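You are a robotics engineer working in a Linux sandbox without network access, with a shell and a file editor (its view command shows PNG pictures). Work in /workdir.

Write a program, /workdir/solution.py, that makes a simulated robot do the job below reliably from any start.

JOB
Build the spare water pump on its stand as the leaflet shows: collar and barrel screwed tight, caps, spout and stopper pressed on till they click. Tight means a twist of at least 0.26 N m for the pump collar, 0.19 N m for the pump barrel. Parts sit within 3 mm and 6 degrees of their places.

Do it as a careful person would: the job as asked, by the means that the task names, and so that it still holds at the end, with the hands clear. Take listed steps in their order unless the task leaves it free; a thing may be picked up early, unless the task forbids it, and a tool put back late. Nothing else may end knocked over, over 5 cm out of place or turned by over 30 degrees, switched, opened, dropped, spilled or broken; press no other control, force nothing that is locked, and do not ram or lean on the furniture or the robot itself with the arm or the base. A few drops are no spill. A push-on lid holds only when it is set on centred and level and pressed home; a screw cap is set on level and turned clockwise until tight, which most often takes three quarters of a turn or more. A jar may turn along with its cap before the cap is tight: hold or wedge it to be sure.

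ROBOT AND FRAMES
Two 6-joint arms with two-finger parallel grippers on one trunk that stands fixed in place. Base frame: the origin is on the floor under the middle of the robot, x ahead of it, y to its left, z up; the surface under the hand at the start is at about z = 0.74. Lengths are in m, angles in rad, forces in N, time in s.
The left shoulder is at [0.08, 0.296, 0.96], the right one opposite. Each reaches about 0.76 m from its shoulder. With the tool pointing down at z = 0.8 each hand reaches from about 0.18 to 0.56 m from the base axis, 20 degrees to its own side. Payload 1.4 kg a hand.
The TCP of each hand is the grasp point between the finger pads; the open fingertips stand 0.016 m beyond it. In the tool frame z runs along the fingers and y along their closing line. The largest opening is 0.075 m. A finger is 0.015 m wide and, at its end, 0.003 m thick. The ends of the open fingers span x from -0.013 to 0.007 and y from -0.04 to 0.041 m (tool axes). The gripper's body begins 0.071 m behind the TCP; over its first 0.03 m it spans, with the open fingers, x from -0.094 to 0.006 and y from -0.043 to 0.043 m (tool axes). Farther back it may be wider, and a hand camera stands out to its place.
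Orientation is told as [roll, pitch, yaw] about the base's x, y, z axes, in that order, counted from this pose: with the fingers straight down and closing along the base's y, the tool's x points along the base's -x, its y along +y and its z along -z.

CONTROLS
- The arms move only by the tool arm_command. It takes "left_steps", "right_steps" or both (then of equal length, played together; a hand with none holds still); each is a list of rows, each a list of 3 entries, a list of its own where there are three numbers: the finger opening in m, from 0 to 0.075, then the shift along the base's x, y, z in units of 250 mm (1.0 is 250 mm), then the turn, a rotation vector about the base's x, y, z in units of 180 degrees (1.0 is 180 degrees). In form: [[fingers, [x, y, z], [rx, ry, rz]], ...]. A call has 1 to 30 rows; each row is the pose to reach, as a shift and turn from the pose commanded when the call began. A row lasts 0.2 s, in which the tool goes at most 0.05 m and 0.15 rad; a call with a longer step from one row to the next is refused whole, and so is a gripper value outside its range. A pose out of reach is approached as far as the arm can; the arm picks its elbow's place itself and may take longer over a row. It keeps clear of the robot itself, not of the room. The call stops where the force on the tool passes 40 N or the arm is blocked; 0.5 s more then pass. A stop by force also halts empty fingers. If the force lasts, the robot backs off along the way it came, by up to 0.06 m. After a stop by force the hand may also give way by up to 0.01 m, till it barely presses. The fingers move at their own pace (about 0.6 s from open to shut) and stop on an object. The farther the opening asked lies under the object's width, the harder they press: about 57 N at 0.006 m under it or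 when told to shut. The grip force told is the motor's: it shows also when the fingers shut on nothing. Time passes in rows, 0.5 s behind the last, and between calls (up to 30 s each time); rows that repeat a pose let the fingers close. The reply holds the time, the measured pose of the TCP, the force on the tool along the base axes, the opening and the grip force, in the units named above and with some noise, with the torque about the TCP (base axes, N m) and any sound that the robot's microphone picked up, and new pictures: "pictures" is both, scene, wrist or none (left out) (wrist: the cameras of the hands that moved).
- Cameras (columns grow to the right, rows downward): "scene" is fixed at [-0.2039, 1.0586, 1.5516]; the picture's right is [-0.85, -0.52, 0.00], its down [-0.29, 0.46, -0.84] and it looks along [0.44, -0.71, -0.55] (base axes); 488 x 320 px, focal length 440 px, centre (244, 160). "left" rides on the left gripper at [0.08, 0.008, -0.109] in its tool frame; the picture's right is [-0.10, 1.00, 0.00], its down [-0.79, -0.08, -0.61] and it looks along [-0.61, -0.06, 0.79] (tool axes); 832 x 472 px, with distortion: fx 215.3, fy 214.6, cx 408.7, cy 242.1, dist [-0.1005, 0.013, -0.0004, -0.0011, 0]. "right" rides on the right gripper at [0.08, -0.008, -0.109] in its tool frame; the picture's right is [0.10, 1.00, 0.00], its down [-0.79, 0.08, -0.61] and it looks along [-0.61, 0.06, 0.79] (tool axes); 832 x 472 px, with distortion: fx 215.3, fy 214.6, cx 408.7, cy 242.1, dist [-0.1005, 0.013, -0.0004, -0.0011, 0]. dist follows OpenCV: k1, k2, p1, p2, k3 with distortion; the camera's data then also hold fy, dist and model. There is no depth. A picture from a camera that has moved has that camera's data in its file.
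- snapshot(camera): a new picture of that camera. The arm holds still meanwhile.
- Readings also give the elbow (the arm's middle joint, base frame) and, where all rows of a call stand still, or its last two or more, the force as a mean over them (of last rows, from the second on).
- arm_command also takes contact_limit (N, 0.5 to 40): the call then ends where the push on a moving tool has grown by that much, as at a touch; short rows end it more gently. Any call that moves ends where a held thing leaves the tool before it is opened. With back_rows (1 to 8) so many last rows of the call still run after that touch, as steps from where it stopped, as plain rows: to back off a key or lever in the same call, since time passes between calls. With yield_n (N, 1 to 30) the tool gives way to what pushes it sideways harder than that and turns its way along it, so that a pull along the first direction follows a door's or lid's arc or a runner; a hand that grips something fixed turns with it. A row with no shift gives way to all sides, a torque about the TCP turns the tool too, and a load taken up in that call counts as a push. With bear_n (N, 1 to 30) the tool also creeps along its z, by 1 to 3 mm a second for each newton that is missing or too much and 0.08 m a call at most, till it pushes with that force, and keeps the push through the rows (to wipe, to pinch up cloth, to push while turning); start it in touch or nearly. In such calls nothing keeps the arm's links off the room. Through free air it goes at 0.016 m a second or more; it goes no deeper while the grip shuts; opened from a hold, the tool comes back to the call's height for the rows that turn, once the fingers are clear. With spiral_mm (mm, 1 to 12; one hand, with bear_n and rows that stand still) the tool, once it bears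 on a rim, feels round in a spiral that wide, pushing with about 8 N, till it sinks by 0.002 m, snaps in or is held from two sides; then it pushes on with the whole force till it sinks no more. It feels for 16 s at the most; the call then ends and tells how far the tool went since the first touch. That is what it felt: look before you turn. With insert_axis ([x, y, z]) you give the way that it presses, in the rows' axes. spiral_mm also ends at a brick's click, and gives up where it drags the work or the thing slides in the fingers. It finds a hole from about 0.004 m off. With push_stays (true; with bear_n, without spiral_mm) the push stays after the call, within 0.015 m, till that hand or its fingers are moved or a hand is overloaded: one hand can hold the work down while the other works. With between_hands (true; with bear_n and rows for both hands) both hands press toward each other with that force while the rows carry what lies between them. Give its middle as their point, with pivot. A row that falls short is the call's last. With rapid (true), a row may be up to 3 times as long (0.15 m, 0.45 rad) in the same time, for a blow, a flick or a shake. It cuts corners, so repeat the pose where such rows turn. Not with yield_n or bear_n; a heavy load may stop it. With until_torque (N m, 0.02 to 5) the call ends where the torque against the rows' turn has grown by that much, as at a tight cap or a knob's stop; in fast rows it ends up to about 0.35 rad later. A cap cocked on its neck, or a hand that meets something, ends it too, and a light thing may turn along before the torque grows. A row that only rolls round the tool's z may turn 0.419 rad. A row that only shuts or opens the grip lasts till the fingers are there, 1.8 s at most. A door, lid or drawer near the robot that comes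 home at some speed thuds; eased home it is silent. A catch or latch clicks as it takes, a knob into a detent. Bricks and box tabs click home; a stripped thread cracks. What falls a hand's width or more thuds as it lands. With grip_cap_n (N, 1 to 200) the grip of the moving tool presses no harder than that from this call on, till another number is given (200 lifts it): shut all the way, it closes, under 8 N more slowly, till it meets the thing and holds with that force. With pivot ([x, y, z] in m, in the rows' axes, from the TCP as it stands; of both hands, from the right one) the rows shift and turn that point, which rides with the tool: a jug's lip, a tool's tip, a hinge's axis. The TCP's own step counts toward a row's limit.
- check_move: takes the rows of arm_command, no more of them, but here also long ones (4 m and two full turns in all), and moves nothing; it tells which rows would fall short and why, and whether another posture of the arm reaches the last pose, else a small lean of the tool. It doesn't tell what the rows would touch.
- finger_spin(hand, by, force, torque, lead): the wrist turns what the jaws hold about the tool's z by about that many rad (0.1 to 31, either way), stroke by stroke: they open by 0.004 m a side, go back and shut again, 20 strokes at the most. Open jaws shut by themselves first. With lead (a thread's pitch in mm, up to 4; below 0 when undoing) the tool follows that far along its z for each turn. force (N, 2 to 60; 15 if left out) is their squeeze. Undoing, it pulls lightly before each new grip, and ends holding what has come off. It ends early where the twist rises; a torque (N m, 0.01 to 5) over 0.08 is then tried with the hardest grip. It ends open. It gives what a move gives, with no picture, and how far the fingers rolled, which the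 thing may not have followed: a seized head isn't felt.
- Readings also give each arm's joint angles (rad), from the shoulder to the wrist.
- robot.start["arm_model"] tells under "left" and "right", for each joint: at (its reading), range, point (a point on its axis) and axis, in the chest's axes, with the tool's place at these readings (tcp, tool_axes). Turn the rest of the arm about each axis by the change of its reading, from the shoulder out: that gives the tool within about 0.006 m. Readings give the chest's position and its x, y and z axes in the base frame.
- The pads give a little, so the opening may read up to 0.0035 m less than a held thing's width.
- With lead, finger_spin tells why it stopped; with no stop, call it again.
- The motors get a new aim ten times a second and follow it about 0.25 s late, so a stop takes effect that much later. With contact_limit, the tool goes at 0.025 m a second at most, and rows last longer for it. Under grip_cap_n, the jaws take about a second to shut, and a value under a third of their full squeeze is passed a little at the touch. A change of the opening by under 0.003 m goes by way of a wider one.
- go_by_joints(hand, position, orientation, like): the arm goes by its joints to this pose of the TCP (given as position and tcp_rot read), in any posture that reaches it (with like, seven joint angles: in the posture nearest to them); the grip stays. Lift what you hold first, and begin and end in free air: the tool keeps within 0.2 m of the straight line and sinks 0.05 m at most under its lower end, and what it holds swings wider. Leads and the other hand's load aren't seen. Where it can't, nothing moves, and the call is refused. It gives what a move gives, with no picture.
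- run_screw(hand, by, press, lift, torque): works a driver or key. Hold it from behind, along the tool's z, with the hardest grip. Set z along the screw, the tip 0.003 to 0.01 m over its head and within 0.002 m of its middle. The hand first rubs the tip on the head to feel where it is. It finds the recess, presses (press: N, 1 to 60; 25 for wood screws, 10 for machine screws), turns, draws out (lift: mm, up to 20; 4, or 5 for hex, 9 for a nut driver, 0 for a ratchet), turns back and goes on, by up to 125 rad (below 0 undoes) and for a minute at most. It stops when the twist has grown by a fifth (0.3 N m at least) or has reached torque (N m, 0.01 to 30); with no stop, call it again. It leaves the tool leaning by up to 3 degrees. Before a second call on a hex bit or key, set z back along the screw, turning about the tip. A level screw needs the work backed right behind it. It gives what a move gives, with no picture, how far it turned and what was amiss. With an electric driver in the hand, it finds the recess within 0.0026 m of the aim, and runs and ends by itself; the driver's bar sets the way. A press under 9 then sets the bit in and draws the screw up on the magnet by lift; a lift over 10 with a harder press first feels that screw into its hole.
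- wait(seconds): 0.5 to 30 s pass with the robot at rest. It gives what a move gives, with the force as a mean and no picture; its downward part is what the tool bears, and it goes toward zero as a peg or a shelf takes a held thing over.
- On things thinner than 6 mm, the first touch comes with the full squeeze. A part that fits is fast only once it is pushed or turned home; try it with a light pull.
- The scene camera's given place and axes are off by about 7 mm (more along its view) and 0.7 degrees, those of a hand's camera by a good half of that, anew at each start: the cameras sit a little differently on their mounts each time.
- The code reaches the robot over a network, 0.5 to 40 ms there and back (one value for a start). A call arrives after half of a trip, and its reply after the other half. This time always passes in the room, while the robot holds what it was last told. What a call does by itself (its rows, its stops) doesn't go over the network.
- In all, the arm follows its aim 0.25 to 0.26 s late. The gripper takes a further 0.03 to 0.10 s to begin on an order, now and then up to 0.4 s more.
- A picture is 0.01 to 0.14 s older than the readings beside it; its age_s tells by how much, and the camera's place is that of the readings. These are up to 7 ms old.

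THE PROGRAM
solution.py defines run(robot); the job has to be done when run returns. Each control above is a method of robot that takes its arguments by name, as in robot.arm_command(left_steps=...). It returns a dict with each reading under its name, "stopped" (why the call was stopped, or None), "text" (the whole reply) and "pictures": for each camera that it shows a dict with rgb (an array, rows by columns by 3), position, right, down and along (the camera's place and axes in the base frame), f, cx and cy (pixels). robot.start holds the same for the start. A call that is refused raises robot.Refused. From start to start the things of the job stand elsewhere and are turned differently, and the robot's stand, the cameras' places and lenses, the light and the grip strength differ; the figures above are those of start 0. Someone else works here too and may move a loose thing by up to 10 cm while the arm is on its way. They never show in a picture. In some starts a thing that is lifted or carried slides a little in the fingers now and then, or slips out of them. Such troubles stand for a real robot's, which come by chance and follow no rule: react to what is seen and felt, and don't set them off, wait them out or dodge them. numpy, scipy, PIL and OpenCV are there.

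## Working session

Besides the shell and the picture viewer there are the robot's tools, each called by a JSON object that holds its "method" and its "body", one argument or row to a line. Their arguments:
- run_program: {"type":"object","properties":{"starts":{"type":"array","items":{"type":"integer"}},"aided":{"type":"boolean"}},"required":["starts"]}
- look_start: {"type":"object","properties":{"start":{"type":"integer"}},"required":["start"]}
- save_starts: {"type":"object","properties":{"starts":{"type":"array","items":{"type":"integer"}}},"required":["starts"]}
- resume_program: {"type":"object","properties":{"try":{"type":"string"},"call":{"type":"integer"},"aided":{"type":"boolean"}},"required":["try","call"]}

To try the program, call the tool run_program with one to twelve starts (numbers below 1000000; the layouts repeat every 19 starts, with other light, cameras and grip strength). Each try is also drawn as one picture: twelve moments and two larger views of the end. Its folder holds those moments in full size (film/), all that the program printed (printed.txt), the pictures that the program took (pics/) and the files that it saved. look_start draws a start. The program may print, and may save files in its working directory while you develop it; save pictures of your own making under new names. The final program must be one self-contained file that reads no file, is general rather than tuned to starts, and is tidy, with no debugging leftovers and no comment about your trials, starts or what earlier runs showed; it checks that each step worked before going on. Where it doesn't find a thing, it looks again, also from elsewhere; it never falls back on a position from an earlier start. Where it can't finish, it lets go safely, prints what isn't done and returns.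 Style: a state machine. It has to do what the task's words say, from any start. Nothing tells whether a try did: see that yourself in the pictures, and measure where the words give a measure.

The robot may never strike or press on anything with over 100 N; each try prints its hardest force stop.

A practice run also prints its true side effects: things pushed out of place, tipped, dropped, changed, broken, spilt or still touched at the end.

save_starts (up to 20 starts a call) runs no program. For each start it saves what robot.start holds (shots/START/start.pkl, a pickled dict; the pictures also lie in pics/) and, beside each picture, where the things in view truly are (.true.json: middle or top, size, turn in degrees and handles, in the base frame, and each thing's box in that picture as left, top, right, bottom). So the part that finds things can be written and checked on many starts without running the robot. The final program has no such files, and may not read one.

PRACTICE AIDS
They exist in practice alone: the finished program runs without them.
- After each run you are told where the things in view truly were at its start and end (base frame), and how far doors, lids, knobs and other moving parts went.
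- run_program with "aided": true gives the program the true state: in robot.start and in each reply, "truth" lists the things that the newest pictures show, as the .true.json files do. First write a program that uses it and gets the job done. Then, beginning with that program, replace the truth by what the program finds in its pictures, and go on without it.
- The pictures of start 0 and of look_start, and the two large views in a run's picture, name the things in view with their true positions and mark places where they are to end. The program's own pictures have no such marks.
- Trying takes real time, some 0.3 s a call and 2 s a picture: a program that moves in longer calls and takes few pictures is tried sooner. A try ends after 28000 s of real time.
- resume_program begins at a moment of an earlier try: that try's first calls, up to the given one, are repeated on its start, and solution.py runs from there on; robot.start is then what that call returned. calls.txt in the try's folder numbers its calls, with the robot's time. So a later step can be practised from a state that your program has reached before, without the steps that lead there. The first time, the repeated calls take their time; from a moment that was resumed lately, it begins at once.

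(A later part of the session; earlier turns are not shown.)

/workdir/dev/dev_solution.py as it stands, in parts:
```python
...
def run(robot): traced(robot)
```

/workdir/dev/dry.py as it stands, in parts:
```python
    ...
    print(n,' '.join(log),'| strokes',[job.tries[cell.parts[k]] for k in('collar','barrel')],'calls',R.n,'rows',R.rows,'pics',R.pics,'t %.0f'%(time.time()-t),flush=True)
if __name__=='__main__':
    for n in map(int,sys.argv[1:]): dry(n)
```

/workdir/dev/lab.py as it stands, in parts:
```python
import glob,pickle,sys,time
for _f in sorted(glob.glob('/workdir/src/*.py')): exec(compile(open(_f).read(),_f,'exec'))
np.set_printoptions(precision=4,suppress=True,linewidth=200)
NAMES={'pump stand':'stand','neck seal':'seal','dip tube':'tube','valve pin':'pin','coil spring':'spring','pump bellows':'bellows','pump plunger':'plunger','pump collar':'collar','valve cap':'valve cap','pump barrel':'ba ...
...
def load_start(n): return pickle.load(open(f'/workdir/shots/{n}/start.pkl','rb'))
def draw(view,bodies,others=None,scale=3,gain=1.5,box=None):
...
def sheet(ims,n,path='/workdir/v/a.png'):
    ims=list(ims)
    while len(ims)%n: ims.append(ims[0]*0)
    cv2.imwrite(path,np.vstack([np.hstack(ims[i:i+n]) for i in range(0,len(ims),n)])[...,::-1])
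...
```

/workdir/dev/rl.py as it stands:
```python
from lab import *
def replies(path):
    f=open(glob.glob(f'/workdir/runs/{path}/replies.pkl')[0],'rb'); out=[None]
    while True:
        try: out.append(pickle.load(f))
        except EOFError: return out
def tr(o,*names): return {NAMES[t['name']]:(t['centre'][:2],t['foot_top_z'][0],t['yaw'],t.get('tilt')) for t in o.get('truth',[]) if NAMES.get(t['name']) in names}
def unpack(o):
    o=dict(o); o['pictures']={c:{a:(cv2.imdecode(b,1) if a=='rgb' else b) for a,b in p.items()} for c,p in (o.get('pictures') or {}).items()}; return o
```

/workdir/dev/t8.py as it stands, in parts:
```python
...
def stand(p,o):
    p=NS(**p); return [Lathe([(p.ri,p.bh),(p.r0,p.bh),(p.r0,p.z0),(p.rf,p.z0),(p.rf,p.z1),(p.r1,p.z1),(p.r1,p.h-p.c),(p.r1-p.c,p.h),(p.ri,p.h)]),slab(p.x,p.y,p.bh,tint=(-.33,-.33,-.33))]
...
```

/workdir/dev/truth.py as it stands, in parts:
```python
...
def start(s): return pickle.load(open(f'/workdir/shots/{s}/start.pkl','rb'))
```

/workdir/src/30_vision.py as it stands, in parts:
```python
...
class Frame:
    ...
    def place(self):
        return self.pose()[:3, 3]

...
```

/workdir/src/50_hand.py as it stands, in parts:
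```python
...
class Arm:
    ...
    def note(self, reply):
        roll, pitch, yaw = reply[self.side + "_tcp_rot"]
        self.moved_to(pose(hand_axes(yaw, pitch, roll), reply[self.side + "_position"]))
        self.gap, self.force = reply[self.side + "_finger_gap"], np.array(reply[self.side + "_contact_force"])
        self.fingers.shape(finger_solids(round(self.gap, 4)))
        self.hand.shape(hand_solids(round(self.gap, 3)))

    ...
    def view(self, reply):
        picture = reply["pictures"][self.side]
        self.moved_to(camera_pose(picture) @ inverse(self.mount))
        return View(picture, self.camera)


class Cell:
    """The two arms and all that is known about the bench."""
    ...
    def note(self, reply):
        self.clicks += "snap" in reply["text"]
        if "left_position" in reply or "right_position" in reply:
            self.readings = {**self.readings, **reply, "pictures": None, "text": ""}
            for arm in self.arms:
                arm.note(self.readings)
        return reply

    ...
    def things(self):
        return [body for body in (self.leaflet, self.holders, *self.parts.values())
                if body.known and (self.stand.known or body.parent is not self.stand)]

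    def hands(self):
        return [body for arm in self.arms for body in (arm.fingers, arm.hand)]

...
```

{"method": "run_program", "body": {
  "starts": [20,21,22,23,25,29,31,33,34],
  "aided": true
}}

```text
start 20: the program ran to its end; ended at 468 s after 203 calls; force stops 0; side effects: none; picture: runs/031_start20/film.png
truly, at the start (base frame, m): pump stand middle [0.273, 0.069, 0.794], turned 52.0 degrees; neck seal middle [0.314, 0.395, 0.754], turned -171.0 degrees; dip tube middle [0.489, 0.387, 0.791], turned -13.0 degrees; valve pin middle [0.297, 0.543, 0.758], turned 151.0 degrees; coil spring middle [0.468, 0.479, 0.766], turned 134.0 degrees; pump bellows middle [0.434, -0.022, 0.769], turned -66.0 degrees; pump plunger middle [0.276, -0.217, 0.769], turned -157.0 degrees; pump collar middle [0.37, 0.293, 0.766], turned 76.0 degrees; valve cap middle [0.205, 0.454, 0.76], turned -86.0 degrees; pump barrel middle [0.392, -0.226, 0.774], turned -141.0 degrees; push cap middle [0.27, 0.249, 0.758], turned 155.0 degrees; pump spout middle [0.304, -0.082, 0.784], turned -90.0 degrees; vent stopper middle [0.213, -0.118, 0.761], turned 66.0 degrees; pump board middle [0.338, 0.158, 0.759], turned -90.0 degrees
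truly, at the end (base frame, m): pump stand middle [0.273, 0.069, 0.794], turned 52.0 degrees; neck seal middle [0.273, 0.069, 0.836], turned 105.0 degrees; dip tube middle [0.489, 0.387, 0.791], turned -13.0 degrees; valve pin middle [0.297, 0.543, 0.758], turned 151.0 degrees; coil spring middle [0.468, 0.479, 0.766], turned 134.0 degrees; pump bellows middle [0.434, -0.022, 0.769], turned -66.0 degrees; pump plunger middle [0.276, -0.217, 0.769], turned -157.0 degrees; pump collar middle [0.429, 0.186, 0.766], turned 46.0 degrees; valve cap middle [0.205, 0.454, 0.76], turned -86.0 degrees; pump barrel middle [0.392, -0.226, 0.774], turned -141.0 degrees; push cap middle [0.27, 0.249, 0.758], turned 155.0 degrees; pump spout middle [0.304, -0.082, 0.784], turned -90.0 degrees; white lead middle [0.444, -0.44, 0.743]; white plug middle [0.535, -0.476, 0.747], turned -90.0 degrees; white plug middle [0.535, -0.404, 0.747], turned -90.0 degrees; red plug middle [0.54, -0.594, 0.747], turned -90.0 degrees
 seal:L0 u colla:L0 u <63 The stand was not at its place.> <63 Setback: the stand has moved.>u <73 Setback: the stand has moved.>u <83 Setback: the stand has moved.>u <93 Setback: the stand has moved.>u <103 Setback: the stand has moved.>u <113 Setback: the stand has moved.>u <123 Setback: the stand has moved.>u <133 Setback: the stand has moved.>u <143 Setback: the stand has moved.>u <153 Setback: the stand has moved.>u <163 Setback: the stand has moved.>u <173 Setback: the stand has moved.>u <183 Setback: the stand has moved.>u <193 Setback: the stand has moved.> <203 Not done: collar, tube, pin, valve cap, spring, bellows, plunger, barrel, push cap, spout, stopper.> calls 203 cpu 66 mem 198

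start 21: the program ran to its end; ended at 1244 s after 497 calls; force stops 0; side effects: none; picture: runs/031_start21/film.png
truly, at the start (base frame, m): pump stand middle [0.348, 0.017, 0.794], turned -21.0 degrees; neck seal middle [0.195, -0.007, 0.754], turned -174.0 degrees; dip tube middle [0.405, 0.309, 0.791], turned 26.0 degrees; valve pin middle [0.329, 0.41, 0.758], turned -82.0 degrees; coil spring middle [0.236, 0.422, 0.766], turned -148.0 degrees; pump bellows middle [0.621, -0.131, 0.76], turned 168.0 degrees; pump plunger middle [0.398, -0.166, 0.769], turned 46.0 degrees; pump collar middle [0.232, 0.16, 0.766], turned -103.0 degrees; valve cap middle [0.365, 0.24, 0.76], turned -122.0 degrees; pump barrel middle [0.23, -0.279, 0.774], turned -158.0 degrees; push cap middle [0.252, 0.24, 0.758], turned 5.0 degrees; pump spout middle [0.292, -0.155, 0.784], turned -91.0 degrees; vent stopper middle [0.471, -0.252, 0.761], turned 60.0 degrees; pump board middle [0.33, 0.084, 0.759], turned -91.0 degrees; white lead middle [0.444, -0.49, 0.743]; white plug middle [0.535, -0.454, 0.747], turned -90.0 degrees
truly, at the end (base frame, m): pump stand middle [0.348, 0.016, 0.794], turned -21.0 degrees; coil spring middle [0.289, -0.045, 0.766], turned -125.0 degrees; pump bellows middle [0.387, -0.016, 0.858], turned -128.0 degrees; pump plunger middle [0.398, -0.166, 0.769], turned 46.0 degrees; pump collar middle [0.35, 0.015, 0.844], turned 49.0 degrees; valve cap middle [0.349, 0.016, 0.862], turned -25.0 degrees; pump barrel middle [0.23, -0.279, 0.774], turned -158.0 degrees; push cap middle [0.252, 0.24, 0.758], turned 5.0 degrees; pump spout middle [0.292, -0.156, 0.784], turned -91.0 degrees; vent stopper middle [0.471, -0.252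, 0.761], turned 60.0 degrees; white lead middle [0.444, -0.49, 0.743]; white plug middle [0.535, -0.454, 0.747], turned -90.0 degrees; white plug middle [0.535, -0.526, 0.747], turned -90.0 degrees; red plug middle [0.54, -0.644, 0.747], turned -90.0 degrees
 seal:R-15 <16 The seal was not at its place; found it again.> <16 Setback: the seal has moved.> seal:L-15 urr colla:L-15 ussssss tube:L12 u pin:L0 u valve:L12 ur sprin:L0 urrrrr bello:R44 urrrurrrrru <349 Setback: something is in the way of the right hand.>u <360 Setback: something is in the way of the right hand.>u <371 Setback: something is in the way of the right hand.>u <382 Setback: something is in the way of the right hand.>u <393 Setback: something is in the way of the right hand.>u <404 Setback: something is in the way of the right hand.>u <415 Setback: something is in the way of the right hand.>u <426 Setback: something is in the way of the right hand.>u <437 Setback: something is in the way of the right hand.>u <448 Setback: something is in the way of the right hand.>u <459 Setback: something is in the way of the right hand.>u <470 Setback: something is in the way of the right hand.>u <481 Setback: something is in the way of the right hand.>u <492 Setback: something is in the way of the right hand.> <496 Setback: the bellows slipped out of the fingers.> <497 Not done: bellows, plunger, barrel, push cap, spout, stopper.> calls 497 cpu 108 mem 202

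start 22: the program ran to its end; ended at 1983 s after 786 calls; force stops 1, the hardest at 40 N; side effects: none; picture: runs/031_start22/film.png
truly, at the start (base frame, m): pump stand middle [0.481, 0.025, 0.794], turned -94.0 degrees; neck seal middle [0.303, 0.198, 0.754], turned -80.0 degrees; dip tube middle [0.438, 0.403, 0.791], turned -40.0 degrees; valve pin middle [0.391, -0.097, 0.758], turned 81.0 degrees; coil spring middle [0.312, 0.306, 0.766], turned -105.0 degrees; pump bellows middle [0.312, -0.168, 0.769], turned 143.0 degrees; pump plunger middle [0.458, -0.258, 0.769], turned 71.0 degrees; pump collar middle [0.442, 0.21, 0.766], turned 103.0 degrees; valve cap middle [0.657, 0.254, 0.751], turned -120.0 degrees; pump barrel middle [0.539, -0.4, 0.772], turned 119.0 degrees; push cap middle [0.39, -0.187, 0.758], turned -174.0 degrees; pump spout middle [0.354, -0.24, 0.784], turned -90.0 degrees; vent stopper middle [0.301, -0.399, 0.761], turned 38.0 degrees; pump board middle [0.388, 0.0, 0.759], turned -90.0 degrees; white lead middle [0.494, -0.59, 0.743]
truly, at the end (base frame, m): pump stand middle [0.383, 0.004, 0.794], turned -87.0 degrees; pump collar middle [0.382, 0.003, 0.843], turned -55.0 degrees; pump barrel middle [0.383, 0.004, 0.871], turned -163.0 degrees; push cap middle [0.384, 0.004, 0.918], turned -179.0 degrees; pump spout middle [0.323, -0.04, 0.879], turned -53.0 degrees; vent stopper middle [0.414, 0.026, 0.863], turned -48.0 degrees; white lead middle [0.494, -0.59, 0.743]; white plug middle [0.585, -0.554, 0.747], turned -90.0 degrees; white plug middle [0.585, -0.626, 0.747], turned -90.0 degrees
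 SLIDE stand:L12 seal:L0 urrrur colla:L0 usssss <150 Setback: the left arm was stopped: out of reach.>ss tube:L12 u pin:R12 u valve:L44 ur sprin:L12 u bello:R12 ur plung:R12 u barre:R24 urrrurrrurrrrrr <468 Setback: the barrel doesn't go in.>urrrrrr <502 Setback: the right arm was stopped: stopped in row 7 (right hand): the force on the tool passed its limit at 4>urrrrrurrrrrurrrrr <589 Setback: the barrel doesn't go in.>ussssss push :R12 u spout:R24 u stopp:R12 stopp:L0 u <786 The pump is built.> calls 786 cpu 127 mem 201

start 23: the program ran to its end; ended at 215 s after 92 calls; force stops 0; side effects: none; picture: runs/031_start23/film.png
truly, at the start (base frame, m): pump stand middle [0.401, 0.003, 0.794], turned -134.0 degrees; neck seal middle [0.468, 0.351, 0.754], turned 167.0 degrees; dip tube middle [0.243, 0.243, 0.791], turned -157.0 degrees; valve pin middle [0.491, 0.217, 0.758], turned 84.0 degrees; coil spring middle [0.516, 0.264, 0.762], turned 122.0 degrees; pump bellows middle [0.339, -0.406, 0.769], turned 25.0 degrees; pump plunger middle [0.464, -0.423, 0.766], turned 65.0 degrees; pump collar middle [0.224, 0.061, 0.766], turned 88.0 degrees; valve cap middle [0.297, 0.361, 0.76], turned -43.0 degrees; pump barrel middle [0.366, -0.162, 0.774], turned -174.0 degrees; push cap middle [0.466, -0.257, 0.758], turned 54.0 degrees; pump spout middle [0.303, -0.24, 0.784], turned -90.0 degrees; vent stopper middle [0.198, -0.187, 0.761], turned -24.0 degrees; pump board middle [0.338, 0.0, 0.759], turned -90.0 degrees; pump leaflet middle [0.64, -0.097, 0.873], turned -87.0 degrees; white lead middle [0.444, -0.59, 0.743]
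truly, at the end (base frame, m): pump stand middle [0.358, 0.002, 0.794], turned -137.0 degrees; neck seal middle [0.469, 0.336, 0.754], turned 170.0 degrees; dip tube middle [0.243, 0.243, 0.791], turned -157.0 degrees; valve pin middle [0.491, 0.217, 0.758], turned 84.0 degrees; coil spring middle [0.516, 0.264, 0.762], turned 122.0 degrees; pump bellows middle [0.339, -0.406, 0.769], turned 25.0 degrees; pump plunger middle [0.464, -0.423, 0.766], turned 65.0 degrees; pump collar middle [0.224, 0.061, 0.766], turned 88.0 degrees; valve cap middle [0.297, 0.361, 0.76], turned -43.0 degrees; pump barrel middle [0.366, -0.162, 0.774], turned -174.0 degrees; push cap middle [0.466, -0.257, 0.758], turned 54.0 degrees; pump spout middle [0.303, -0.24, 0.784], turned -90.0 degrees; white lead middle [0.444, -0.59, 0.743]; white plug middle [0.535, -0.554, 0.747], turned -90.0 degrees; white plug middle [0.535, -0.626, 0.747], turned -90.0 degrees
 SLIDE stand:R12 seal:L0 <34 Setback: the fingers didn't close on the seal.> seal:L0 <44 Setback: the fingers didn't close on the seal.> seal:L0 <50 The seal was not at its place; found it again.> <50 Setback: the seal has moved.> seal:L0 <60 Setback: the fingers didn't close on the seal.> seal:L0 <70 Setback: the fingers didn't close on the seal.> seal:L0 <79 Setback: the fingers didn't close on the seal.> seal:L0 <88 Setback: the fingers didn't close on the seal.> <92 Not done: seal, collar, tube, pin, valve cap, spring, bellows, plunger, barrel, push cap, spout, stopper.> calls 92 cpu 23 mem 199

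start 25: the program ran to its end; ended at 1792 s after 709 calls; force stops 0; side effects: none; picture: runs/031_start25/film.png
truly, at the start (base frame, m): pump stand middle [0.424, 0.084, 0.794], turned -162.0 degrees; neck seal middle [0.254, 0.483, 0.754], turned -113.0 degrees; dip tube middle [0.199, 0.345, 0.791], turned 72.0 degrees; valve pin middle [0.25, 0.1, 0.758], turned 18.0 degrees; coil spring middle [0.555, 0.356, 0.757], turned 159.0 degrees; pump bellows middle [0.425, -0.081, 0.769], turned 111.0 degrees; pump plunger middle [0.245, 0.011, 0.769], turned -104.0 degrees; pump collar middle [0.414, 0.521, 0.764], turned -72.0 degrees; valve cap middle [0.391, 0.433, 0.76], turned -16.0 degrees; pump barrel middle [0.208, -0.191, 0.774], turned -24.0 degrees; push cap middle [0.266, 0.167, 0.758], turned 40.0 degrees; pump spout middle [0.304, -0.14, 0.784], turned -90.0 degrees; vent stopper middle [0.474, -0.212, 0.761], turned -144.0 degrees; pump board middle [0.338, 0.1, 0.759], turned -90.0 degrees; white lead middle [0.444, -0.49, 0.743]; white plug middle [0.535, -0.454, 0.747], turned -90.0 degrees
truly, at the end (base frame, m): pump stand middle [0.424, 0.083, 0.794], turned -162.0 degrees; pump plunger middle [0.424, 0.083, 0.899], turned -57.0 degrees; pump collar middle [0.423, 0.082, 0.843], turned -50.0 degrees; pump barrel middle [0.424, 0.083, 0.871], turned 167.0 degrees; push cap middle [0.424, 0.083, 0.918], turned 80.0 degrees; pump spout middle [0.367, 0.035, 0.879], turned -50.0 degrees; vent stopper middle [0.453, 0.107, 0.864], turned 170.0 degrees; white lead middle [0.444, -0.49, 0.743]; white plug middle [0.535, -0.454, 0.747], turned -90.0 degrees; white plug middle [0.535, -0.526, 0.747], turned -90.0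 degrees; red plug middle [0.54, -0.644, 0.747], turned -90.0 degrees
 seal:L0 u colla:L0 urssssss tube:L0 u pin:L0 ur valve:L12 u sprin:L0 urrrurrrurrr <318 Setback: the spring doesn't go in.>urrrurrrurrrr <399 Setback: the spring doesn't go in.>urrrurrr bello:L24 ur plung:L12 u barre:L-15 ussssss push :L12 u spout:R24 u stopp:L52 ur <709 The pump is built.> calls 709 cpu 124 mem 202

start 29: the program ran to its end; ended at 345 s after 168 calls; force stops 0; side effects: none; picture: runs/031_start29/film.png
truly, at the start (base frame, m): pump stand middle [0.353, 0.015, 0.794], turned -102.0 degrees; neck seal middle [0.224, 0.355, 0.754], turned 175.0 degrees; dip tube middle [0.228, 0.421, 0.791], turned 0.0 degrees; valve pin middle [0.392, 0.468, 0.758], turned 151.0 degrees; coil spring middle [0.347, 0.575, 0.762], turned 38.0 degrees; pump bellows middle [0.449, -0.107, 0.769], turned -95.0 degrees; pump plunger middle [0.271, -0.244, 0.769], turned -161.0 degrees; pump collar middle [0.307, 0.293, 0.766], turned -154.0 degrees; valve cap middle [0.255, 0.181, 0.76], turned 153.0 degrees; pump barrel middle [0.495, -0.225, 0.774], turned 171.0 degrees; push cap middle [0.236, -0.012, 0.758], turned -94.0 degrees; pump spout middle [0.304, -0.09, 0.784], turned -90.0 degrees; vent stopper middle [0.216, 0.05, 0.761], turned 13.0 degrees; pump board middle [0.338, 0.15, 0.759], turned -90.0 degrees; pump leaflet middle [0.649, 0.25, 0.873], turned -85.0 degrees; white lead middle [0.444, -0.44, 0.743]
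truly, at the end (base frame, m): pump stand middle [0.353, 0.015, 0.794], turned -102.0 degrees; neck seal middle [0.246, 0.106, 0.754], turned 169.0 degrees; dip tube middle [0.228, 0.421, 0.791], turned 0.0 degrees; valve pin middle [0.392, 0.468, 0.758], turned 151.0 degrees; coil spring middle [0.347, 0.575, 0.762], turned 38.0 degrees; pump bellows middle [0.449, -0.107, 0.769], turned -95.0 degrees; pump plunger middle [0.271, -0.244, 0.769], turned -161.0 degrees; pump collar middle [0.307, 0.293, 0.766], turned -154.0 degrees; valve cap middle [0.255, 0.181, 0.76], turned 153.0 degrees; pump barrel middle [0.495, -0.225, 0.774], turned 171.0 degrees; push cap middle [0.236, -0.012, 0.758], turned -94.0 degrees; pump spout middle [0.304, -0.09, 0.784], turned -90.0 degrees; white lead middle [0.444, -0.44, 0.743]; white plug middle [0.535, -0.476, 0.747], turned -90.0 degrees; white plug middle [0.535, -0.404, 0.747], turned -90.0 degrees; red plug middle [0.54, -0.594, 0.747], turned -90.0 degrees
 seal:L-15 <26 The stand was not at its place.>u <28 Setback: the stand has moved.>u <38 Setback: the stand has moved.>u <48 Setback: the stand has moved.>u <58 Setback: the stand has moved.>u <68 Setback: the stand has moved.>u <78 Setback: the stand has moved.>u <88 Setback: the stand has moved.>u <98 Setback: the stand has moved.>u <108 Setback: the stand has moved.>u <118 Setback: the stand has moved.>u <128 Setback: the stand has moved.>u <138 Setback: the stand has moved.>u <148 Setback: the stand has moved.>u <158 Setback: the stand has moved.> <168 Not done: seal, collar, tube, pin, valve cap, spring, bellows, plunger, barrel, push cap, spout, stopper.> calls 168 cpu 37 mem 203

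start 31: the program ran to its end; ended at 1868 s after 768 calls; force stops 0; side effects: none; picture: runs/031_start31/film.png
truly, at the start (base frame, m): pump stand middle [0.526, -0.077, 0.794], turned -1.0 degrees; neck seal middle [0.461, 0.302, 0.754], turned 84.0 degrees; dip tube middle [0.565, 0.399, 0.791], turned 28.0 degrees; valve pin middle [0.459, 0.388, 0.758], turned -138.0 degrees; coil spring middle [0.352, 0.221, 0.766], turned 164.0 degrees; pump bellows middle [0.358, -0.005, 0.769], turned -167.0 degrees; pump plunger middle [0.414, -0.186, 0.769], turned -81.0 degrees; pump collar middle [0.383, 0.402, 0.766], turned -103.0 degrees; valve cap middle [0.321, 0.116, 0.76], turned 93.0 degrees; pump barrel middle [0.522, -0.287, 0.774], turned -26.0 degrees; push cap middle [0.492, -0.419, 0.755], turned 147.0 degrees; pump spout middle [0.403, -0.24, 0.784], turned -90.0 degrees; vent stopper middle [0.311, -0.178, 0.761], turned -138.0 degrees; pump board middle [0.438, 0.0, 0.759], turned -90.0 degrees
truly, at the end (base frame, m): pump stand middle [0.389, -0.044, 0.794], turned -12.0 degrees; pump plunger middle [0.389, -0.044, 0.899], turned -99.0 degrees; pump collar middle [0.387, -0.043, 0.843], turned -125.0 degrees; pump barrel middle [0.389, -0.044, 0.871], turned 14.0 degrees; push cap middle [0.389, -0.044, 0.918], turned -108.0 degrees; pump spout middle [0.327, -0.003, 0.879], turned -123.0 degrees; vent stopper middle [0.42, -0.066, 0.863], turned 131.0 degrees; white lead middle [0.544, -0.59, 0.743]; white plug middle [0.635, -0.554, 0.747], turned -90.0 degrees
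 bello:L0 SLIDE stand:R24 <40 Setback: the fingers didn't close on the stand.> SLIDE stand:R24 seal:L12 ur colla:L12 ussssss tube:L24 u pin:L12 urr valve:R12 ur sprin:L12 u bello:L12 u plung:R12 u barre:R12 ussssss push :R12 u spout:R12 u stopp:R0 urrrurrrurrr <606 Setback: the stopper doesn't go in.>urrrurrrurrr <685 Setback: the stopper doesn't sit right.> stopp:R0 urr <731 Setback: the stopper doesn't sit right.> stopp:R0 u <768 The pump is built.> calls 768 cpu 143 mem 215

start 33: the program ran to its end; ended at 293 s after 143 calls; force stops 0; side effects: none; picture: runs/031_start33/film.png
truly, at the start (base frame, m): pump stand middle [0.555, -0.014, 0.794], turned -165.0 degrees; neck seal middle [0.353, 0.087, 0.754], turned -133.0 degrees; dip tube middle [0.436, 0.404, 0.791], turned -63.0 degrees; valve pin middle [0.549, 0.146, 0.758], turned -180.0 degrees; coil spring middle [0.632, 0.276, 0.766], turned -142.0 degrees; pump bellows middle [0.505, -0.404, 0.769], turned -171.0 degrees; pump plunger middle [0.355, -0.277, 0.769], turned 101.0 degrees; pump collar middle [0.571, 0.423, 0.763], turned -129.0 degrees; valve cap middle [0.583, 0.21, 0.76], turned -120.0 degrees; pump barrel middle [0.4, -0.16, 0.774], turned 179.0 degrees; push cap middle [0.616, -0.164, 0.758], turned 128.0 degrees; pump spout middle [0.453, -0.242, 0.784], turned -89.0 degrees; vent stopper middle [0.39, -0.017, 0.761], turned -71.0 degrees; pump board middle [0.483, -0.002, 0.759], turned -89.0 degrees
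truly, at the end (base frame, m): pump stand middle [0.42, 0.108, 0.794], turned -168.0 degrees; dip tube middle [0.436, 0.404, 0.791], turned -63.0 degrees; valve pin middle [0.549, 0.146, 0.758], turned -180.0 degrees; coil spring middle [0.632, 0.276, 0.766], turned -142.0 degrees; pump bellows middle [0.505, -0.404, 0.769], turned -171.0 degrees; pump plunger middle [0.355, -0.277, 0.769], turned 101.0 degrees; pump collar middle [0.571, 0.423, 0.763], turned -129.0 degrees; valve cap middle [0.583, 0.21, 0.76], turned -120.0 degrees; pump barrel middle [0.4, -0.16, 0.774], turned 179.0 degrees; push cap middle [0.616, -0.164, 0.758], turned 128.0 degrees; pump spout middle [0.453, -0.242, 0.784], turned -89.0 degrees; vent stopper middle [0.39, -0.017, 0.761], turned -71.0 degrees; white lead middle [0.594, -0.59, 0.743]
 seal:L0 <30 The seal was not at its place.> SEARCH SLIDE stand:L36 <51 Setback: the fingers didn't close on the stand.> SLIDE stand:L36 SEARCH <81 Setback: the seal wasn't found.> SEARCH <101 Setback: the seal wasn't found.> SEARCH <121 Setback: the seal wasn't found.> SEARCH <141 Setback: the seal wasn't found.> <143 Not done: seal, collar, tube, pin, valve cap, spring, bellows, plunger, barrel, push cap, spout, stopper.> calls 143 cpu 51 mem 207

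start 34: the program ran to its end; ended at 2087 s after 890 calls; force stops 0; side effects: none; picture: runs/031_start34/film.png
truly, at the start (base frame, m): pump stand middle [0.504, 0.119, 0.794], turned -174.0 degrees; neck seal middle [0.574, 0.365, 0.754], turned -175.0 degrees; dip tube middle [0.377, 0.538, 0.791], turned -106.0 degrees; valve pin middle [0.333, -0.012, 0.758], turned 158.0 degrees; coil spring middle [0.407, 0.342, 0.766], turned -52.0 degrees; pump bellows middle [0.366, 0.131, 0.769], turned 43.0 degrees; pump plunger middle [0.378, -0.151, 0.769], turned 99.0 degrees; pump collar middle [0.676, 0.497, 0.757], turned -59.0 degrees; valve cap middle [0.347, 0.456, 0.76], turned -8.0 degrees; pump barrel middle [0.476, -0.208, 0.774], turned 61.0 degrees; push cap middle [0.513, 0.237, 0.758], turned 146.0 degrees; pump spout middle [0.404, -0.09, 0.784], turned -90.0 degrees; vent stopper middle [0.319, -0.179, 0.761], turned 146.0 degrees; pump board middle [0.438, 0.15, 0.759], turned -90.0 degrees
truly, at the end (base frame, m): pump stand middle [0.429, 0.085, 0.794], turned -167.0 degrees; pump collar middle [0.427, 0.085, 0.843], turned -73.0 degrees; pump barrel middle [0.429, 0.085, 0.871], turned 95.0 degrees; push cap middle [0.429, 0.085, 0.918], turned 97.0 degrees; pump spout middle [0.357, 0.063, 0.879], turned -73.0 degrees; white lead middle [0.544, -0.44, 0.743]; white plug middle [0.635, -0.476, 0.747], turned -90.0 degrees; white plug middle [0.635, -0.404, 0.747], turned -90.0 degrees; pump board middle [0.438, 0.149, 0.759], turned -90.0 degrees
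 bello:L0 SLIDE stand:L12 seal:L12 ur colla:L44 ussssss tube:L12 u pin:L12 u valve:L12 u sprin:L12 u bello:L12 <286 The bellows was not at its place; found it again.> <286 Setback: the bellows has moved.> bello:L12 <292 The bellows was not at its place; found it again.> <292 Setback: the bellows has moved.> bello:L12 ur plung:L24 ur barre:R36 urssssss push :L12 u spout:R36 urr stopp:R0 stopp:L12 u <557 Setback: the left arm was stopped: out of reach.> <567 Setback: something is in the way of the left hand.>urrurur <648 Setback: the stopper doesn't go in.>uurur <730 Setback: the stopper doesn't go in.>uuu <809 Setback: the stopper doesn't go in.>uuu <890 The pump is built.> calls 890 cpu 171 mem 203
```

```bash
cd /workdir; mkdir -p ver; cp -r src ver/031; cat > dev/replay.py <<'EOF'
import os,sys,glob,pickle,time
from lab import *
import lab
from rl import replies,unpack
class Stop(BaseException): pass
class Player:
    class Refused(Exception): pass
    def __init__(s,run,stop):
        s.R=replies(run); s.n=0; s.stop=stop; s.start=s.R[0] or None
        f=glob.glob(f'/workdir/runs/{run}/start.pkl')
        s.start=unpack(pickle.load(open(f[0],'rb'))) if f else load_start(int(run.split('start')[1]))
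    def __getattr__(s,name):
        def f(**kw):
            s.n+=1
            if s.n>s.stop or s.n>=len(s.R): raise Stop
            assert s.R[s.n][0]==name,(s.n,name,s.R[s.n][0])
            return unpack(s.R[s.n][2])
        return f
def version(v):
    G={'__name__':'v'}
    for f in sorted(glob.glob(f'/workdir/ver/{v}/*.py' if v else '/workdir/src/*.py')): exec(compile(open(f).read(),f,'exec'),G)
    return G
def rep(run,stop,hook=None,v='run'):
    G=version(run[:3] if v=='run' else v); P=Player(run,stop); job=G['Job'](P); job.G=G
    if hook: hook(job,P)
    try: job.run()
    except Stop: pass
    return job,P
def truth(P,n,*names):
    for k in range(n,0,-1):
        t=[(NAMES[t['name']],t['centre'],t['foot_top_z'][0],t['yaw'],t.get('tilt')) for t in P.R[k][2].get('truth',[]) if NAMES.get(t['name']) in names]
        if t: return k,t
EOF
ls shots | tr '\n' ' '; grep -n "see\|PRINT\|STATE" runs/031_start20/tap.txt | sed -n 1,45p | cut -c1-200; grep -n "see\|PRINT\|STATE" runs/031_start29/tap.txt | sed -n 1,14p | cut -c1-200
```

```text
0 1 10 11 12 13 14 15 16 17 18 19 2 20 21 22 23 24 25 26 27 28 29 3 30 31 32 33 34 35 36 37 4 5 6 7 8 9 1:## STATE survey stand
16:## STATE arrange stand
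17:## STATE pick seal
21:## see l finge 0.19 colla 0.82 seal 0.90 push  0.46 valve 0.61 pin 0.90 
25:## see l finge 0.19 colla 0.85 seal 0.91 push  0.49 valve 0.63 pin 0.91 
34:## see l finge 0.11 colla 0.83 seal 0.83 push  0.51 valve 0.63 pin 0.91  inhand(-0.9,1.1,15.5) p-3.2
35:## STATE fit seal
38:## see l finge 0.12 holde 0.34 colla 0.75 stand 0.30 seal 0.76 spout 0.44 stopp 0.71  seat(0.9,3.6,28.4) t2.5 inhand(-1.5,0.6,17.1) p-5.2
42:## see r finge 0.76 colla 0.44 stand 0.37 seal 0.28  seat(1.5,2.3,28.5) t2.6 inhand(-1.5,0.6,17.1) p-5.2
47:## see r finge 0.76 colla 0.34 stand 0.36 seal 0.26  seat(-0.7,0.5,10.8) t0.2 inhand(-1.5,0.6,17.1) p-5.2
49:## see l finge 0.17 colla 0.85 stand 0.21 seal 0.78 stopp 0.71  seat(-1.6,1.2,11.6) t0.8 inhand(-0.9,0.8,16.1) p-4.7
55:## see r finge 0.76 colla 0.37 stand 0.37 seal 0.29  seat(0.9,-0.4,11.1) t0.1 inhand(-0.9,0.8,16.1) p-4.7
57:## see l finge 0.16 colla 0.85 stand 0.23 seal 0.79 stopp 0.68  seat(0.2,0.1,12.0) t0.6 inhand(-0.4,1.0,15.1) p-4.1
63:## STATE check seal
65:## see l finge 0.19 colla 0.86 stand 0.21 seal 0.93 spout 0.48 bello 0.91 stopp 0.75  seat(0.3,-0.5,0.5) t0.0
67:## see r finge 0.75 colla 0.38 stand 0.33 seal 0.81  seat(0.3,-0.7,0.2) t0.3
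68:## PRINT The seal is in place.
72:## STATE pick collar
76:## see l finge 0.11 holde 0.73 push  0.73 colla 0.90 bello 0.83 pin 0.91 
85:## see l finge 0.05 holde 0.70 push  0.71 colla 0.81 bello 0.76 sprin 0.38 pin 0.91  inhand(0.5,1.0,12.6) p0.1
86:## STATE fit collar
89:## see l finge 0.33 stand 0.19 colla 0.55 spout 0.54 bello 0.84 stopp 0.57  seat(-1.5,4.7,32.4) t1.8 inhand(0.6,0.7,12.5) p0.8
92:## see r finge 0.97 holde 0.18 seal 0.70 stand 0.25 colla 0.56 tube 0.55 push  0.48  seat(-1.4,4.1,32.8) t1.7 inhand(0.6,0.7,12.5) p0.8
97:## see r finge 0.97 holde 0.19 stand 0.28 colla 0.52 tube 0.54 push  0.47 sprin 0.30  seat(-1.1,0.2,17.0) t0.1 inhand(0.6,0.7,12.5) p0.8
99:## PRINT The stand was not at its place.
100:## see l finge 0.35 stand 0.13 colla 0.63 bello 0.78 stopp 0.64 
101:## PRINT Setback: the stand has moved.
102:## STATE recover collar
108:## STATE fit collar
112:## see l finge 0.34 spout 0.68 stand 0.20 colla 0.58 bello 0.83 stopp 0.54 
115:## see r finge 0.97 holde 0.17 tube 0.49 stand 0.26 colla 0.44 push  0.48 sprin 0.26 
116:## PRINT Setback: the stand has moved.
117:## STATE recover collar
123:## STATE fit collar
127:## see l finge 0.33 spout 0.63 stand 0.22 colla 0.54 bello 0.80 stopp 0.48 
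130:## see r finge 0.97 holde 0.17 tube 0.48 stand 0.24 colla 0.47 push  0.48 sprin 0.28 
131:## PRINT Setback: the stand has moved.
132:## STATE recover collar
138:## STATE fit collar
142:## see l finge 0.35 spout 0.65 stand 0.23 colla 0.55 bello 0.84 stopp 0.52 
145:## see r finge 0.96 holde 0.16 tube 0.48 stand 0.24 colla 0.47 push  0.47 sprin 0.27 
146:## PRINT Setback: the stand has moved.
147:## STATE recover collar
153:## STATE fit collar
157:## see l finge 0.35 spout 0.62 stand 0.22 colla 0.56 bello 0.84 stopp 0.50 
1:## STATE survey stand
16:## STATE arrange stand
17:## STATE pick seal
21:## see l finge 0.15 tube 0.65 seal 0.83 holde 0.20 stand 0.43 sprin 0.41 spout 0.28 
25:## see l finge 0.15 tube 0.91 seal 0.83 holde 0.19 stand 0.49 sprin 0.39 spout 0.33 
34:## see l finge 0.13 tube 0.92 seal 0.59 holde 0.17 sprin 0.44 spout 0.34 valve 0.56  inhand(-1.5,-0.0,15.4) p-15.7
35:## STATE fit seal
38:## PRINT The stand was not at its place.
39:## see l finge 0.22 stand 0.12 seal 0.69 colla 0.75 barre 0.82 bello 0.85 push  0.29 
42:## see r finge 0.94 spout 0.85 stand 0.38 seal 0.23 colla 0.41 push  0.40 valve 0.03 
43:## PRINT Setback: the stand has moved.
44:## STATE recover seal
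50:## STATE fit seal
54:## see l finge 0.17 holde 0.08 stand 0.24 seal 0.66 colla 0.86 barre 0.87 bello 0.81 
```

```bash
cd /workdir/dev; cat > t36.py <<'EOF'
from replay import *
ims=[]
for run,n in (('031_start20',63),('031_start29',26),('031_start23',34)):
    views=[]
    def hook(job,P):
        st=job.cell.study
        def study(arm,view,*a,**k):
            r=st(arm,view,*a,**k)
            if P.n>=n-6 and P.n<=n: views.append(draw(view,job.cell.things()+[arm.fingers],job.cell.things()+job.cell.hands(),scale=1.5,gain=1.6,box=(150,0,680,400)))
            return r
        job.cell.study=study
    job,P=rep(run,n,hook); ims.append(views[-1]); print(run,truth(P,n,'stand','seal'),job.cell.stand.place(),job.cell.parts['seal'].place())
    if n==34: ims.append(views[0])
sheet(ims,2)
EOF
python t36.py; sed -n 17,70p ../runs/031_start23/tap.txt | cut -c1-200
```

```text
The seal is in place.
The stand was not at its place.
Setback: the stand has moved.
031_start20 (63, [('stand', [0.273, 0.069, 0.794], 0.749, 52.0, 0), ('seal', [0.273, 0.069, 0.836], 0.831, 105.0, 0)]) [0.2619 0.068  0.749 ] [0.262  0.0677 0.8312]
The stand was not at its place.
031_start29 (26, [('stand', [0.353, 0.015, 0.794], 0.749, -102.0, 0), ('seal', [0.345, 0.012, 0.854], 0.848, 75.0, 1)]) [0.3445 0.0128 0.7489] [0.3377 0.0104 0.8498]
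Setback: the fingers didn't close on the seal.
031_start23 (34, [('stand', [0.358, 0.002, 0.794], 0.749, -137.0, 0), ('seal', [0.468, 0.351, 0.754], 0.749, 167.0, 0)]) [0.355  0.0018 0.7493] [0.4671 0.3527 0.7489]
## STATE slide stand
## take stand:R12 open 18 cost 0.1
15 right=20 [0.3983,0.0025,0.8796] [-4.7,-4.7,-0.8] [-0.01,-0.03,-0.01] 0.0663 | 
16 camer=right  | 
## see r finge 0.56 colla 0.80 stand 0.52 tube 0.81 valve 0.48 pin 0.80 
17 right=13 [0.396,0.007,0.877] [-1.3,-0.5,-1.1] [0.02,-0.02,0.03] 0.0663 | 
## settle (-0.7,-1.5,-1.6) lag (0.3,0.8,0.9)
18 right=19 [0.3966,0.0095,0.8392] [-1.7,-2.4,0.4] [0.06,0.0,0.02] 0.0663 | 
## settle (-0.5,0.2,1.0) lag (0.4,0.7,0.6)
19 right=3 grip_=50 [0.3976,0.0087,0.8393] [1.7,1.5,0.6] [-0.1,0.08,0.0] 0.0476 | 
20 right=5 [0.3973,0.0086,0.8401] [-0.2,-0.4,-6.8] [0.06,-0.07,0.03] 0.0476 | 
21 right=14 [0.3482,0.0119,0.8438] [8.9,3.9,-6.2] [0.2,0.16,-0.1] 0.0476 | 
22 right=3 [0.3513,0.0115,0.8424] [3.3,-1.7,0.3] [0.42,0.36,0.03] 0.0476 | 
23 right=1 [0.3519,0.0108,0.8423] [2.4,1.6,-1.9] [0.26,0.56,0.1] 0.0476 | 
24 right=3 [0.3521,0.0104,0.8421] [1.3,0.5,-0.1] [0.0,-0.01,0.05] 0.0659 | 
25 right=9 [0.3506,0.0099,0.8703] [0.3,-0.2,-0.4] [0.0,-0.01,0.0] 0.0659 | 
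26 camer=right  | 
## see r finge 0.64 colla 0.82 stand 0.43 tube 0.79 sprin 0.44 valve 0.44 pin 0.86 
27 right=21 [0.2934,-0.4618,1.0197] [1.8,-1.6,-0.1] [-0.07,0.0,0.04] 0.0659 | 
## STATE arrange stand
## STATE pick seal
## take seal:L0 open 18 cost 0.1
28 left_=12 [0.4588,0.3512,0.8047] [-4.6,-1.4,0.2] [0.0,0.03,0.01] 0.0651 | 
29 camer=left  | 
## see l finge 0.33 sprin 0.45 pin 0.85 seal 0.93 
30 left_=13 [0.4641,0.349,0.8011] [0.2,0.0,-0.4] [0.03,0.01,-0.01] 0.0651 | 
## settle (-1.9,0.6,-3.2) lag (1.1,-0.2,2.4)
31 camer=left  | 
## see l finge 0.34 sprin 0.53 pin 0.88 seal 0.93 
32 left_=13 [0.4649,0.3491,0.8033] [0.4,0.0,0.3] [0.04,0.01,-0.01] 0.0651 | 
## settle (-1.2,0.1,-1.1) lag (1.6,-0.3,2.9)
33 left_=17 [0.4664,0.3492,0.779] [1.7,1.4,-0.6] [0.0,0.0,0.0] 0.0651 | 
## settle (0.4,0.3,1.5) lag (1.4,-0.4,2.3)
34 left_=3 grip_=30 [0.466,0.349,0.7789] [2.1,1.0,-0.3] [-0.01,0.0,0.01] 0.0001 | 
## PRINT Setback: the fingers didn't close on the seal.
## STATE recover seal
35 left_=1 [0.4659,0.3491,0.779] [2.5,0.2,-1.3] [0.02,-0.01,0.02] 0.0001 | 
36 left_=3 [0.4659,0.3488,0.779] [1.9,0.9,-0.4] [0.0,0.04,0.01] 0.0143 | 
37 left_=9 [0.4645,0.3484,0.809] [-5.1,0.2,-1.0] [0.01,-0.08,-0.07] 0.0143 | 
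38 left_=12 [0.2961,0.4611,1.021] [1.4,1.6,1.0] [0.05,-0.03,-0.05] 0.0143 | 
## STATE pick seal
## take seal:L0 open 18 cost 0.1
39 left_=12 [0.4632,0.3488,0.8105] [-4.0,-0.7,1.1] [-0.01,0.04,0.02] 0.0661 | 
40 camer=left  | 
## see l finge 0.39 sprin 0.53 pin 0.83 seal 0.93 
41 left_=13 [0.466,0.3484,0.8041] [1.0,-0.1,0.6] [0.0,0.01,-0.01] 0.0661 | 
## settle (-0.1,-0.3,0.1) lag (1.5,-0.2,2.2)
42 left_=17 [0.4678,0.3487,0.7788] [2.2,-0.2,0.1] [-0.01,0.05,-0.02] 0.0661 | 
43 left_=13 [0.4649,0.3482,0.7753] [1.8,0.3,0.1] [-0.02,0.01,-0.01] 0.0661 | 
## settle (-1.1,-0.5,-2.0) lag (1.1,-0.0,2.5)
44 left_=3 grip_=30 [0.4643,0.3491,0.7764] [-2.7,-0.4,0.6] [-0.03,-0.02,-0.04] 0.0164 | stopped in row 3 (left hand): the held thing left the tool; the commanded pose is now the measured one
## PRINT Setback: the fingers didn't close on the seal.
## STATE recover seal
45 left_=1 [0.4647,0.3494,0.7768] [1.3,0.6,-0.4] [0.03,0.01,-0.01] 0.0174 | 
```

View /workdir/v/a.png

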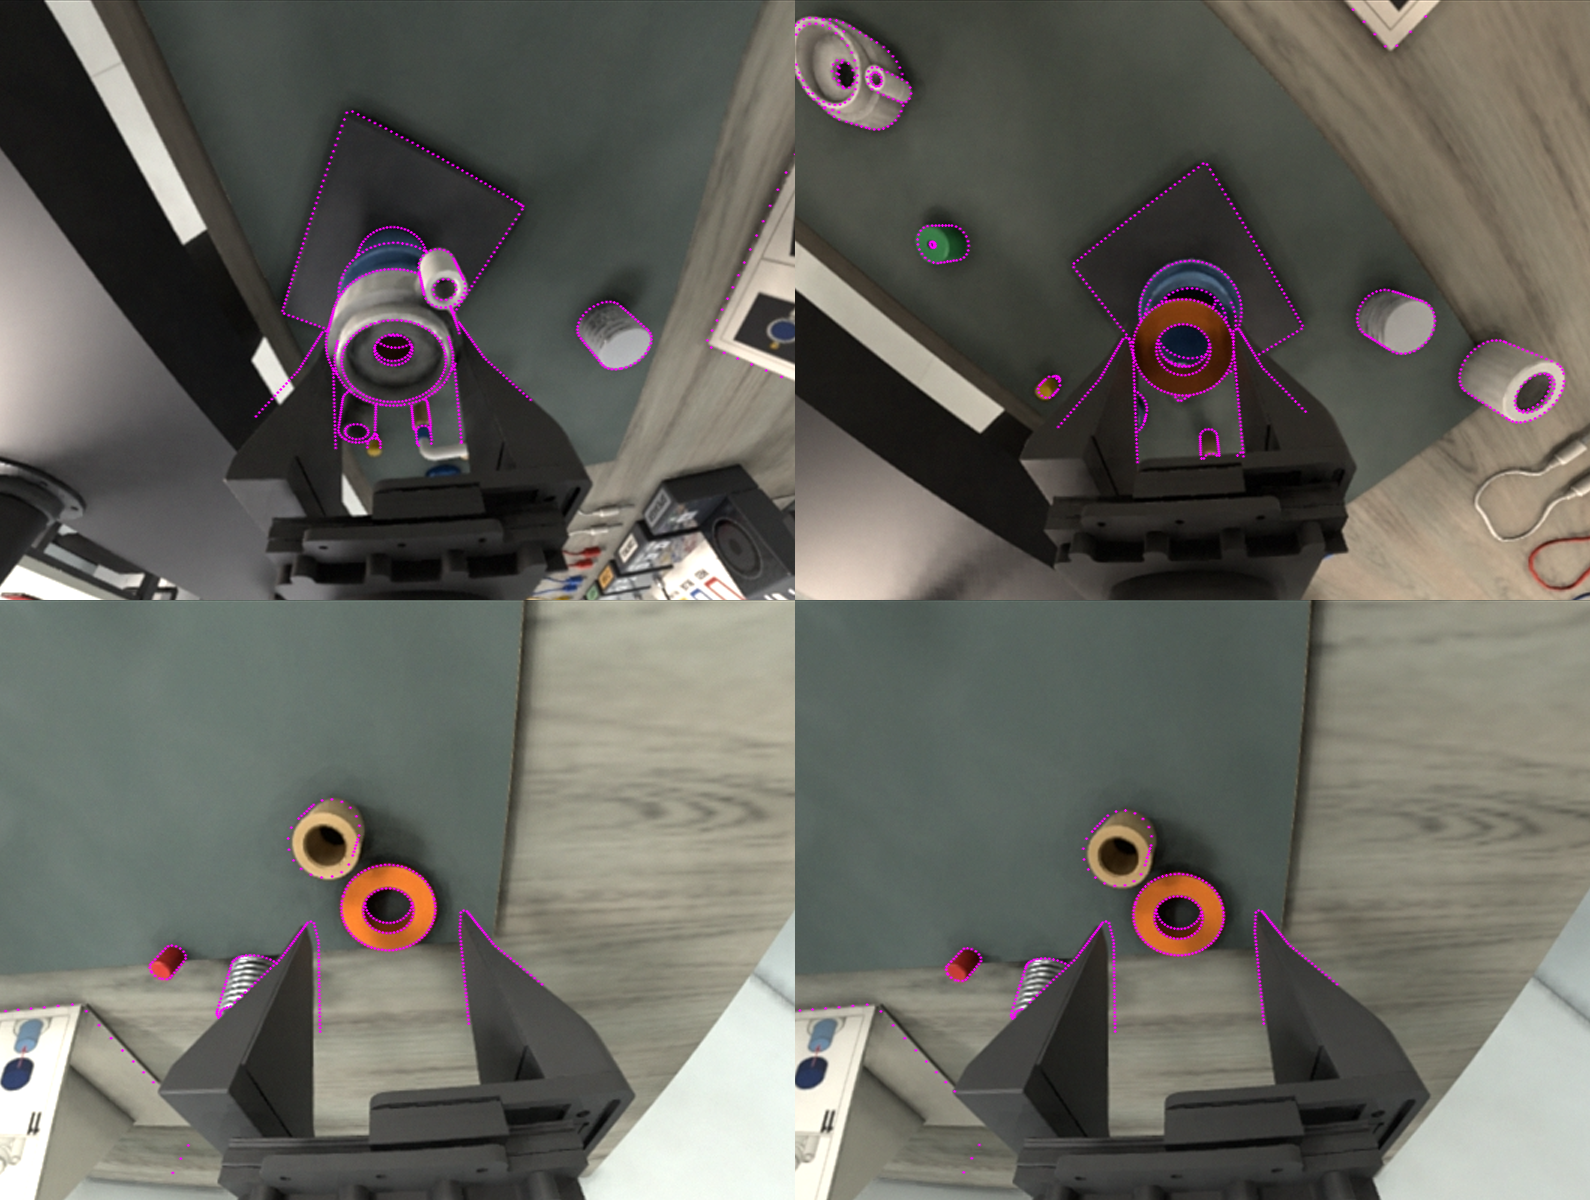

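```bash
cd /workdir/dev; for s in 20 21 22 23 25 29 31 33 34; do echo -n "$s "; for a in l r; do grep "## see $a finge" ../runs/031_start$s/tap.txt | awk '{print $5}' | sort -n | awk '{v[NR]=$1} END{printf "%s/%s/%s  ", v[1],v[int((NR+1)/2)],v[NR]}'; done; echo; done
cat > t37.py <<'EOF'
from replay import *
ims=[]
for s in (20,21,23,29,31,34):
    run=f'031_start{s}'; P=Player(run,99); cell=Cell(P); arm=cell.arms[0]; pics=[]
    for name,kw,o in P.R[1:16]:
        o=unpack(o); cell.note(o)
        if name=='snapshot' and kw['camera']=='left' and not pics:
            pics.append(1); v=arm.view(o); ims.append(draw(v,[arm.fingers],scale=1.7,gain=2.0,box=(250,170,560,400)))
sheet(ims,3)
EOF
python t37.py
```

```text
20 0.05/0.33/0.38  0.75/0.97/0.97  
21 0.16/0.72/0.97  0.33/0.78/0.96  
22 0.19/0.66/0.96  0.26/0.77/0.97  
23 0.33/0.41/0.42  0.56/0.56/0.64  
25 0.22/0.55/0.87  0.44/0.93/0.95  
29 0.09/0.16/0.22  0.93/0.94/0.96  
31 0.44/0.76/0.96  0.27/0.75/0.94  
33 0.40/0.77/0.85  //  
34 0.34/0.72/0.96  0.45/0.86/0.95  
```

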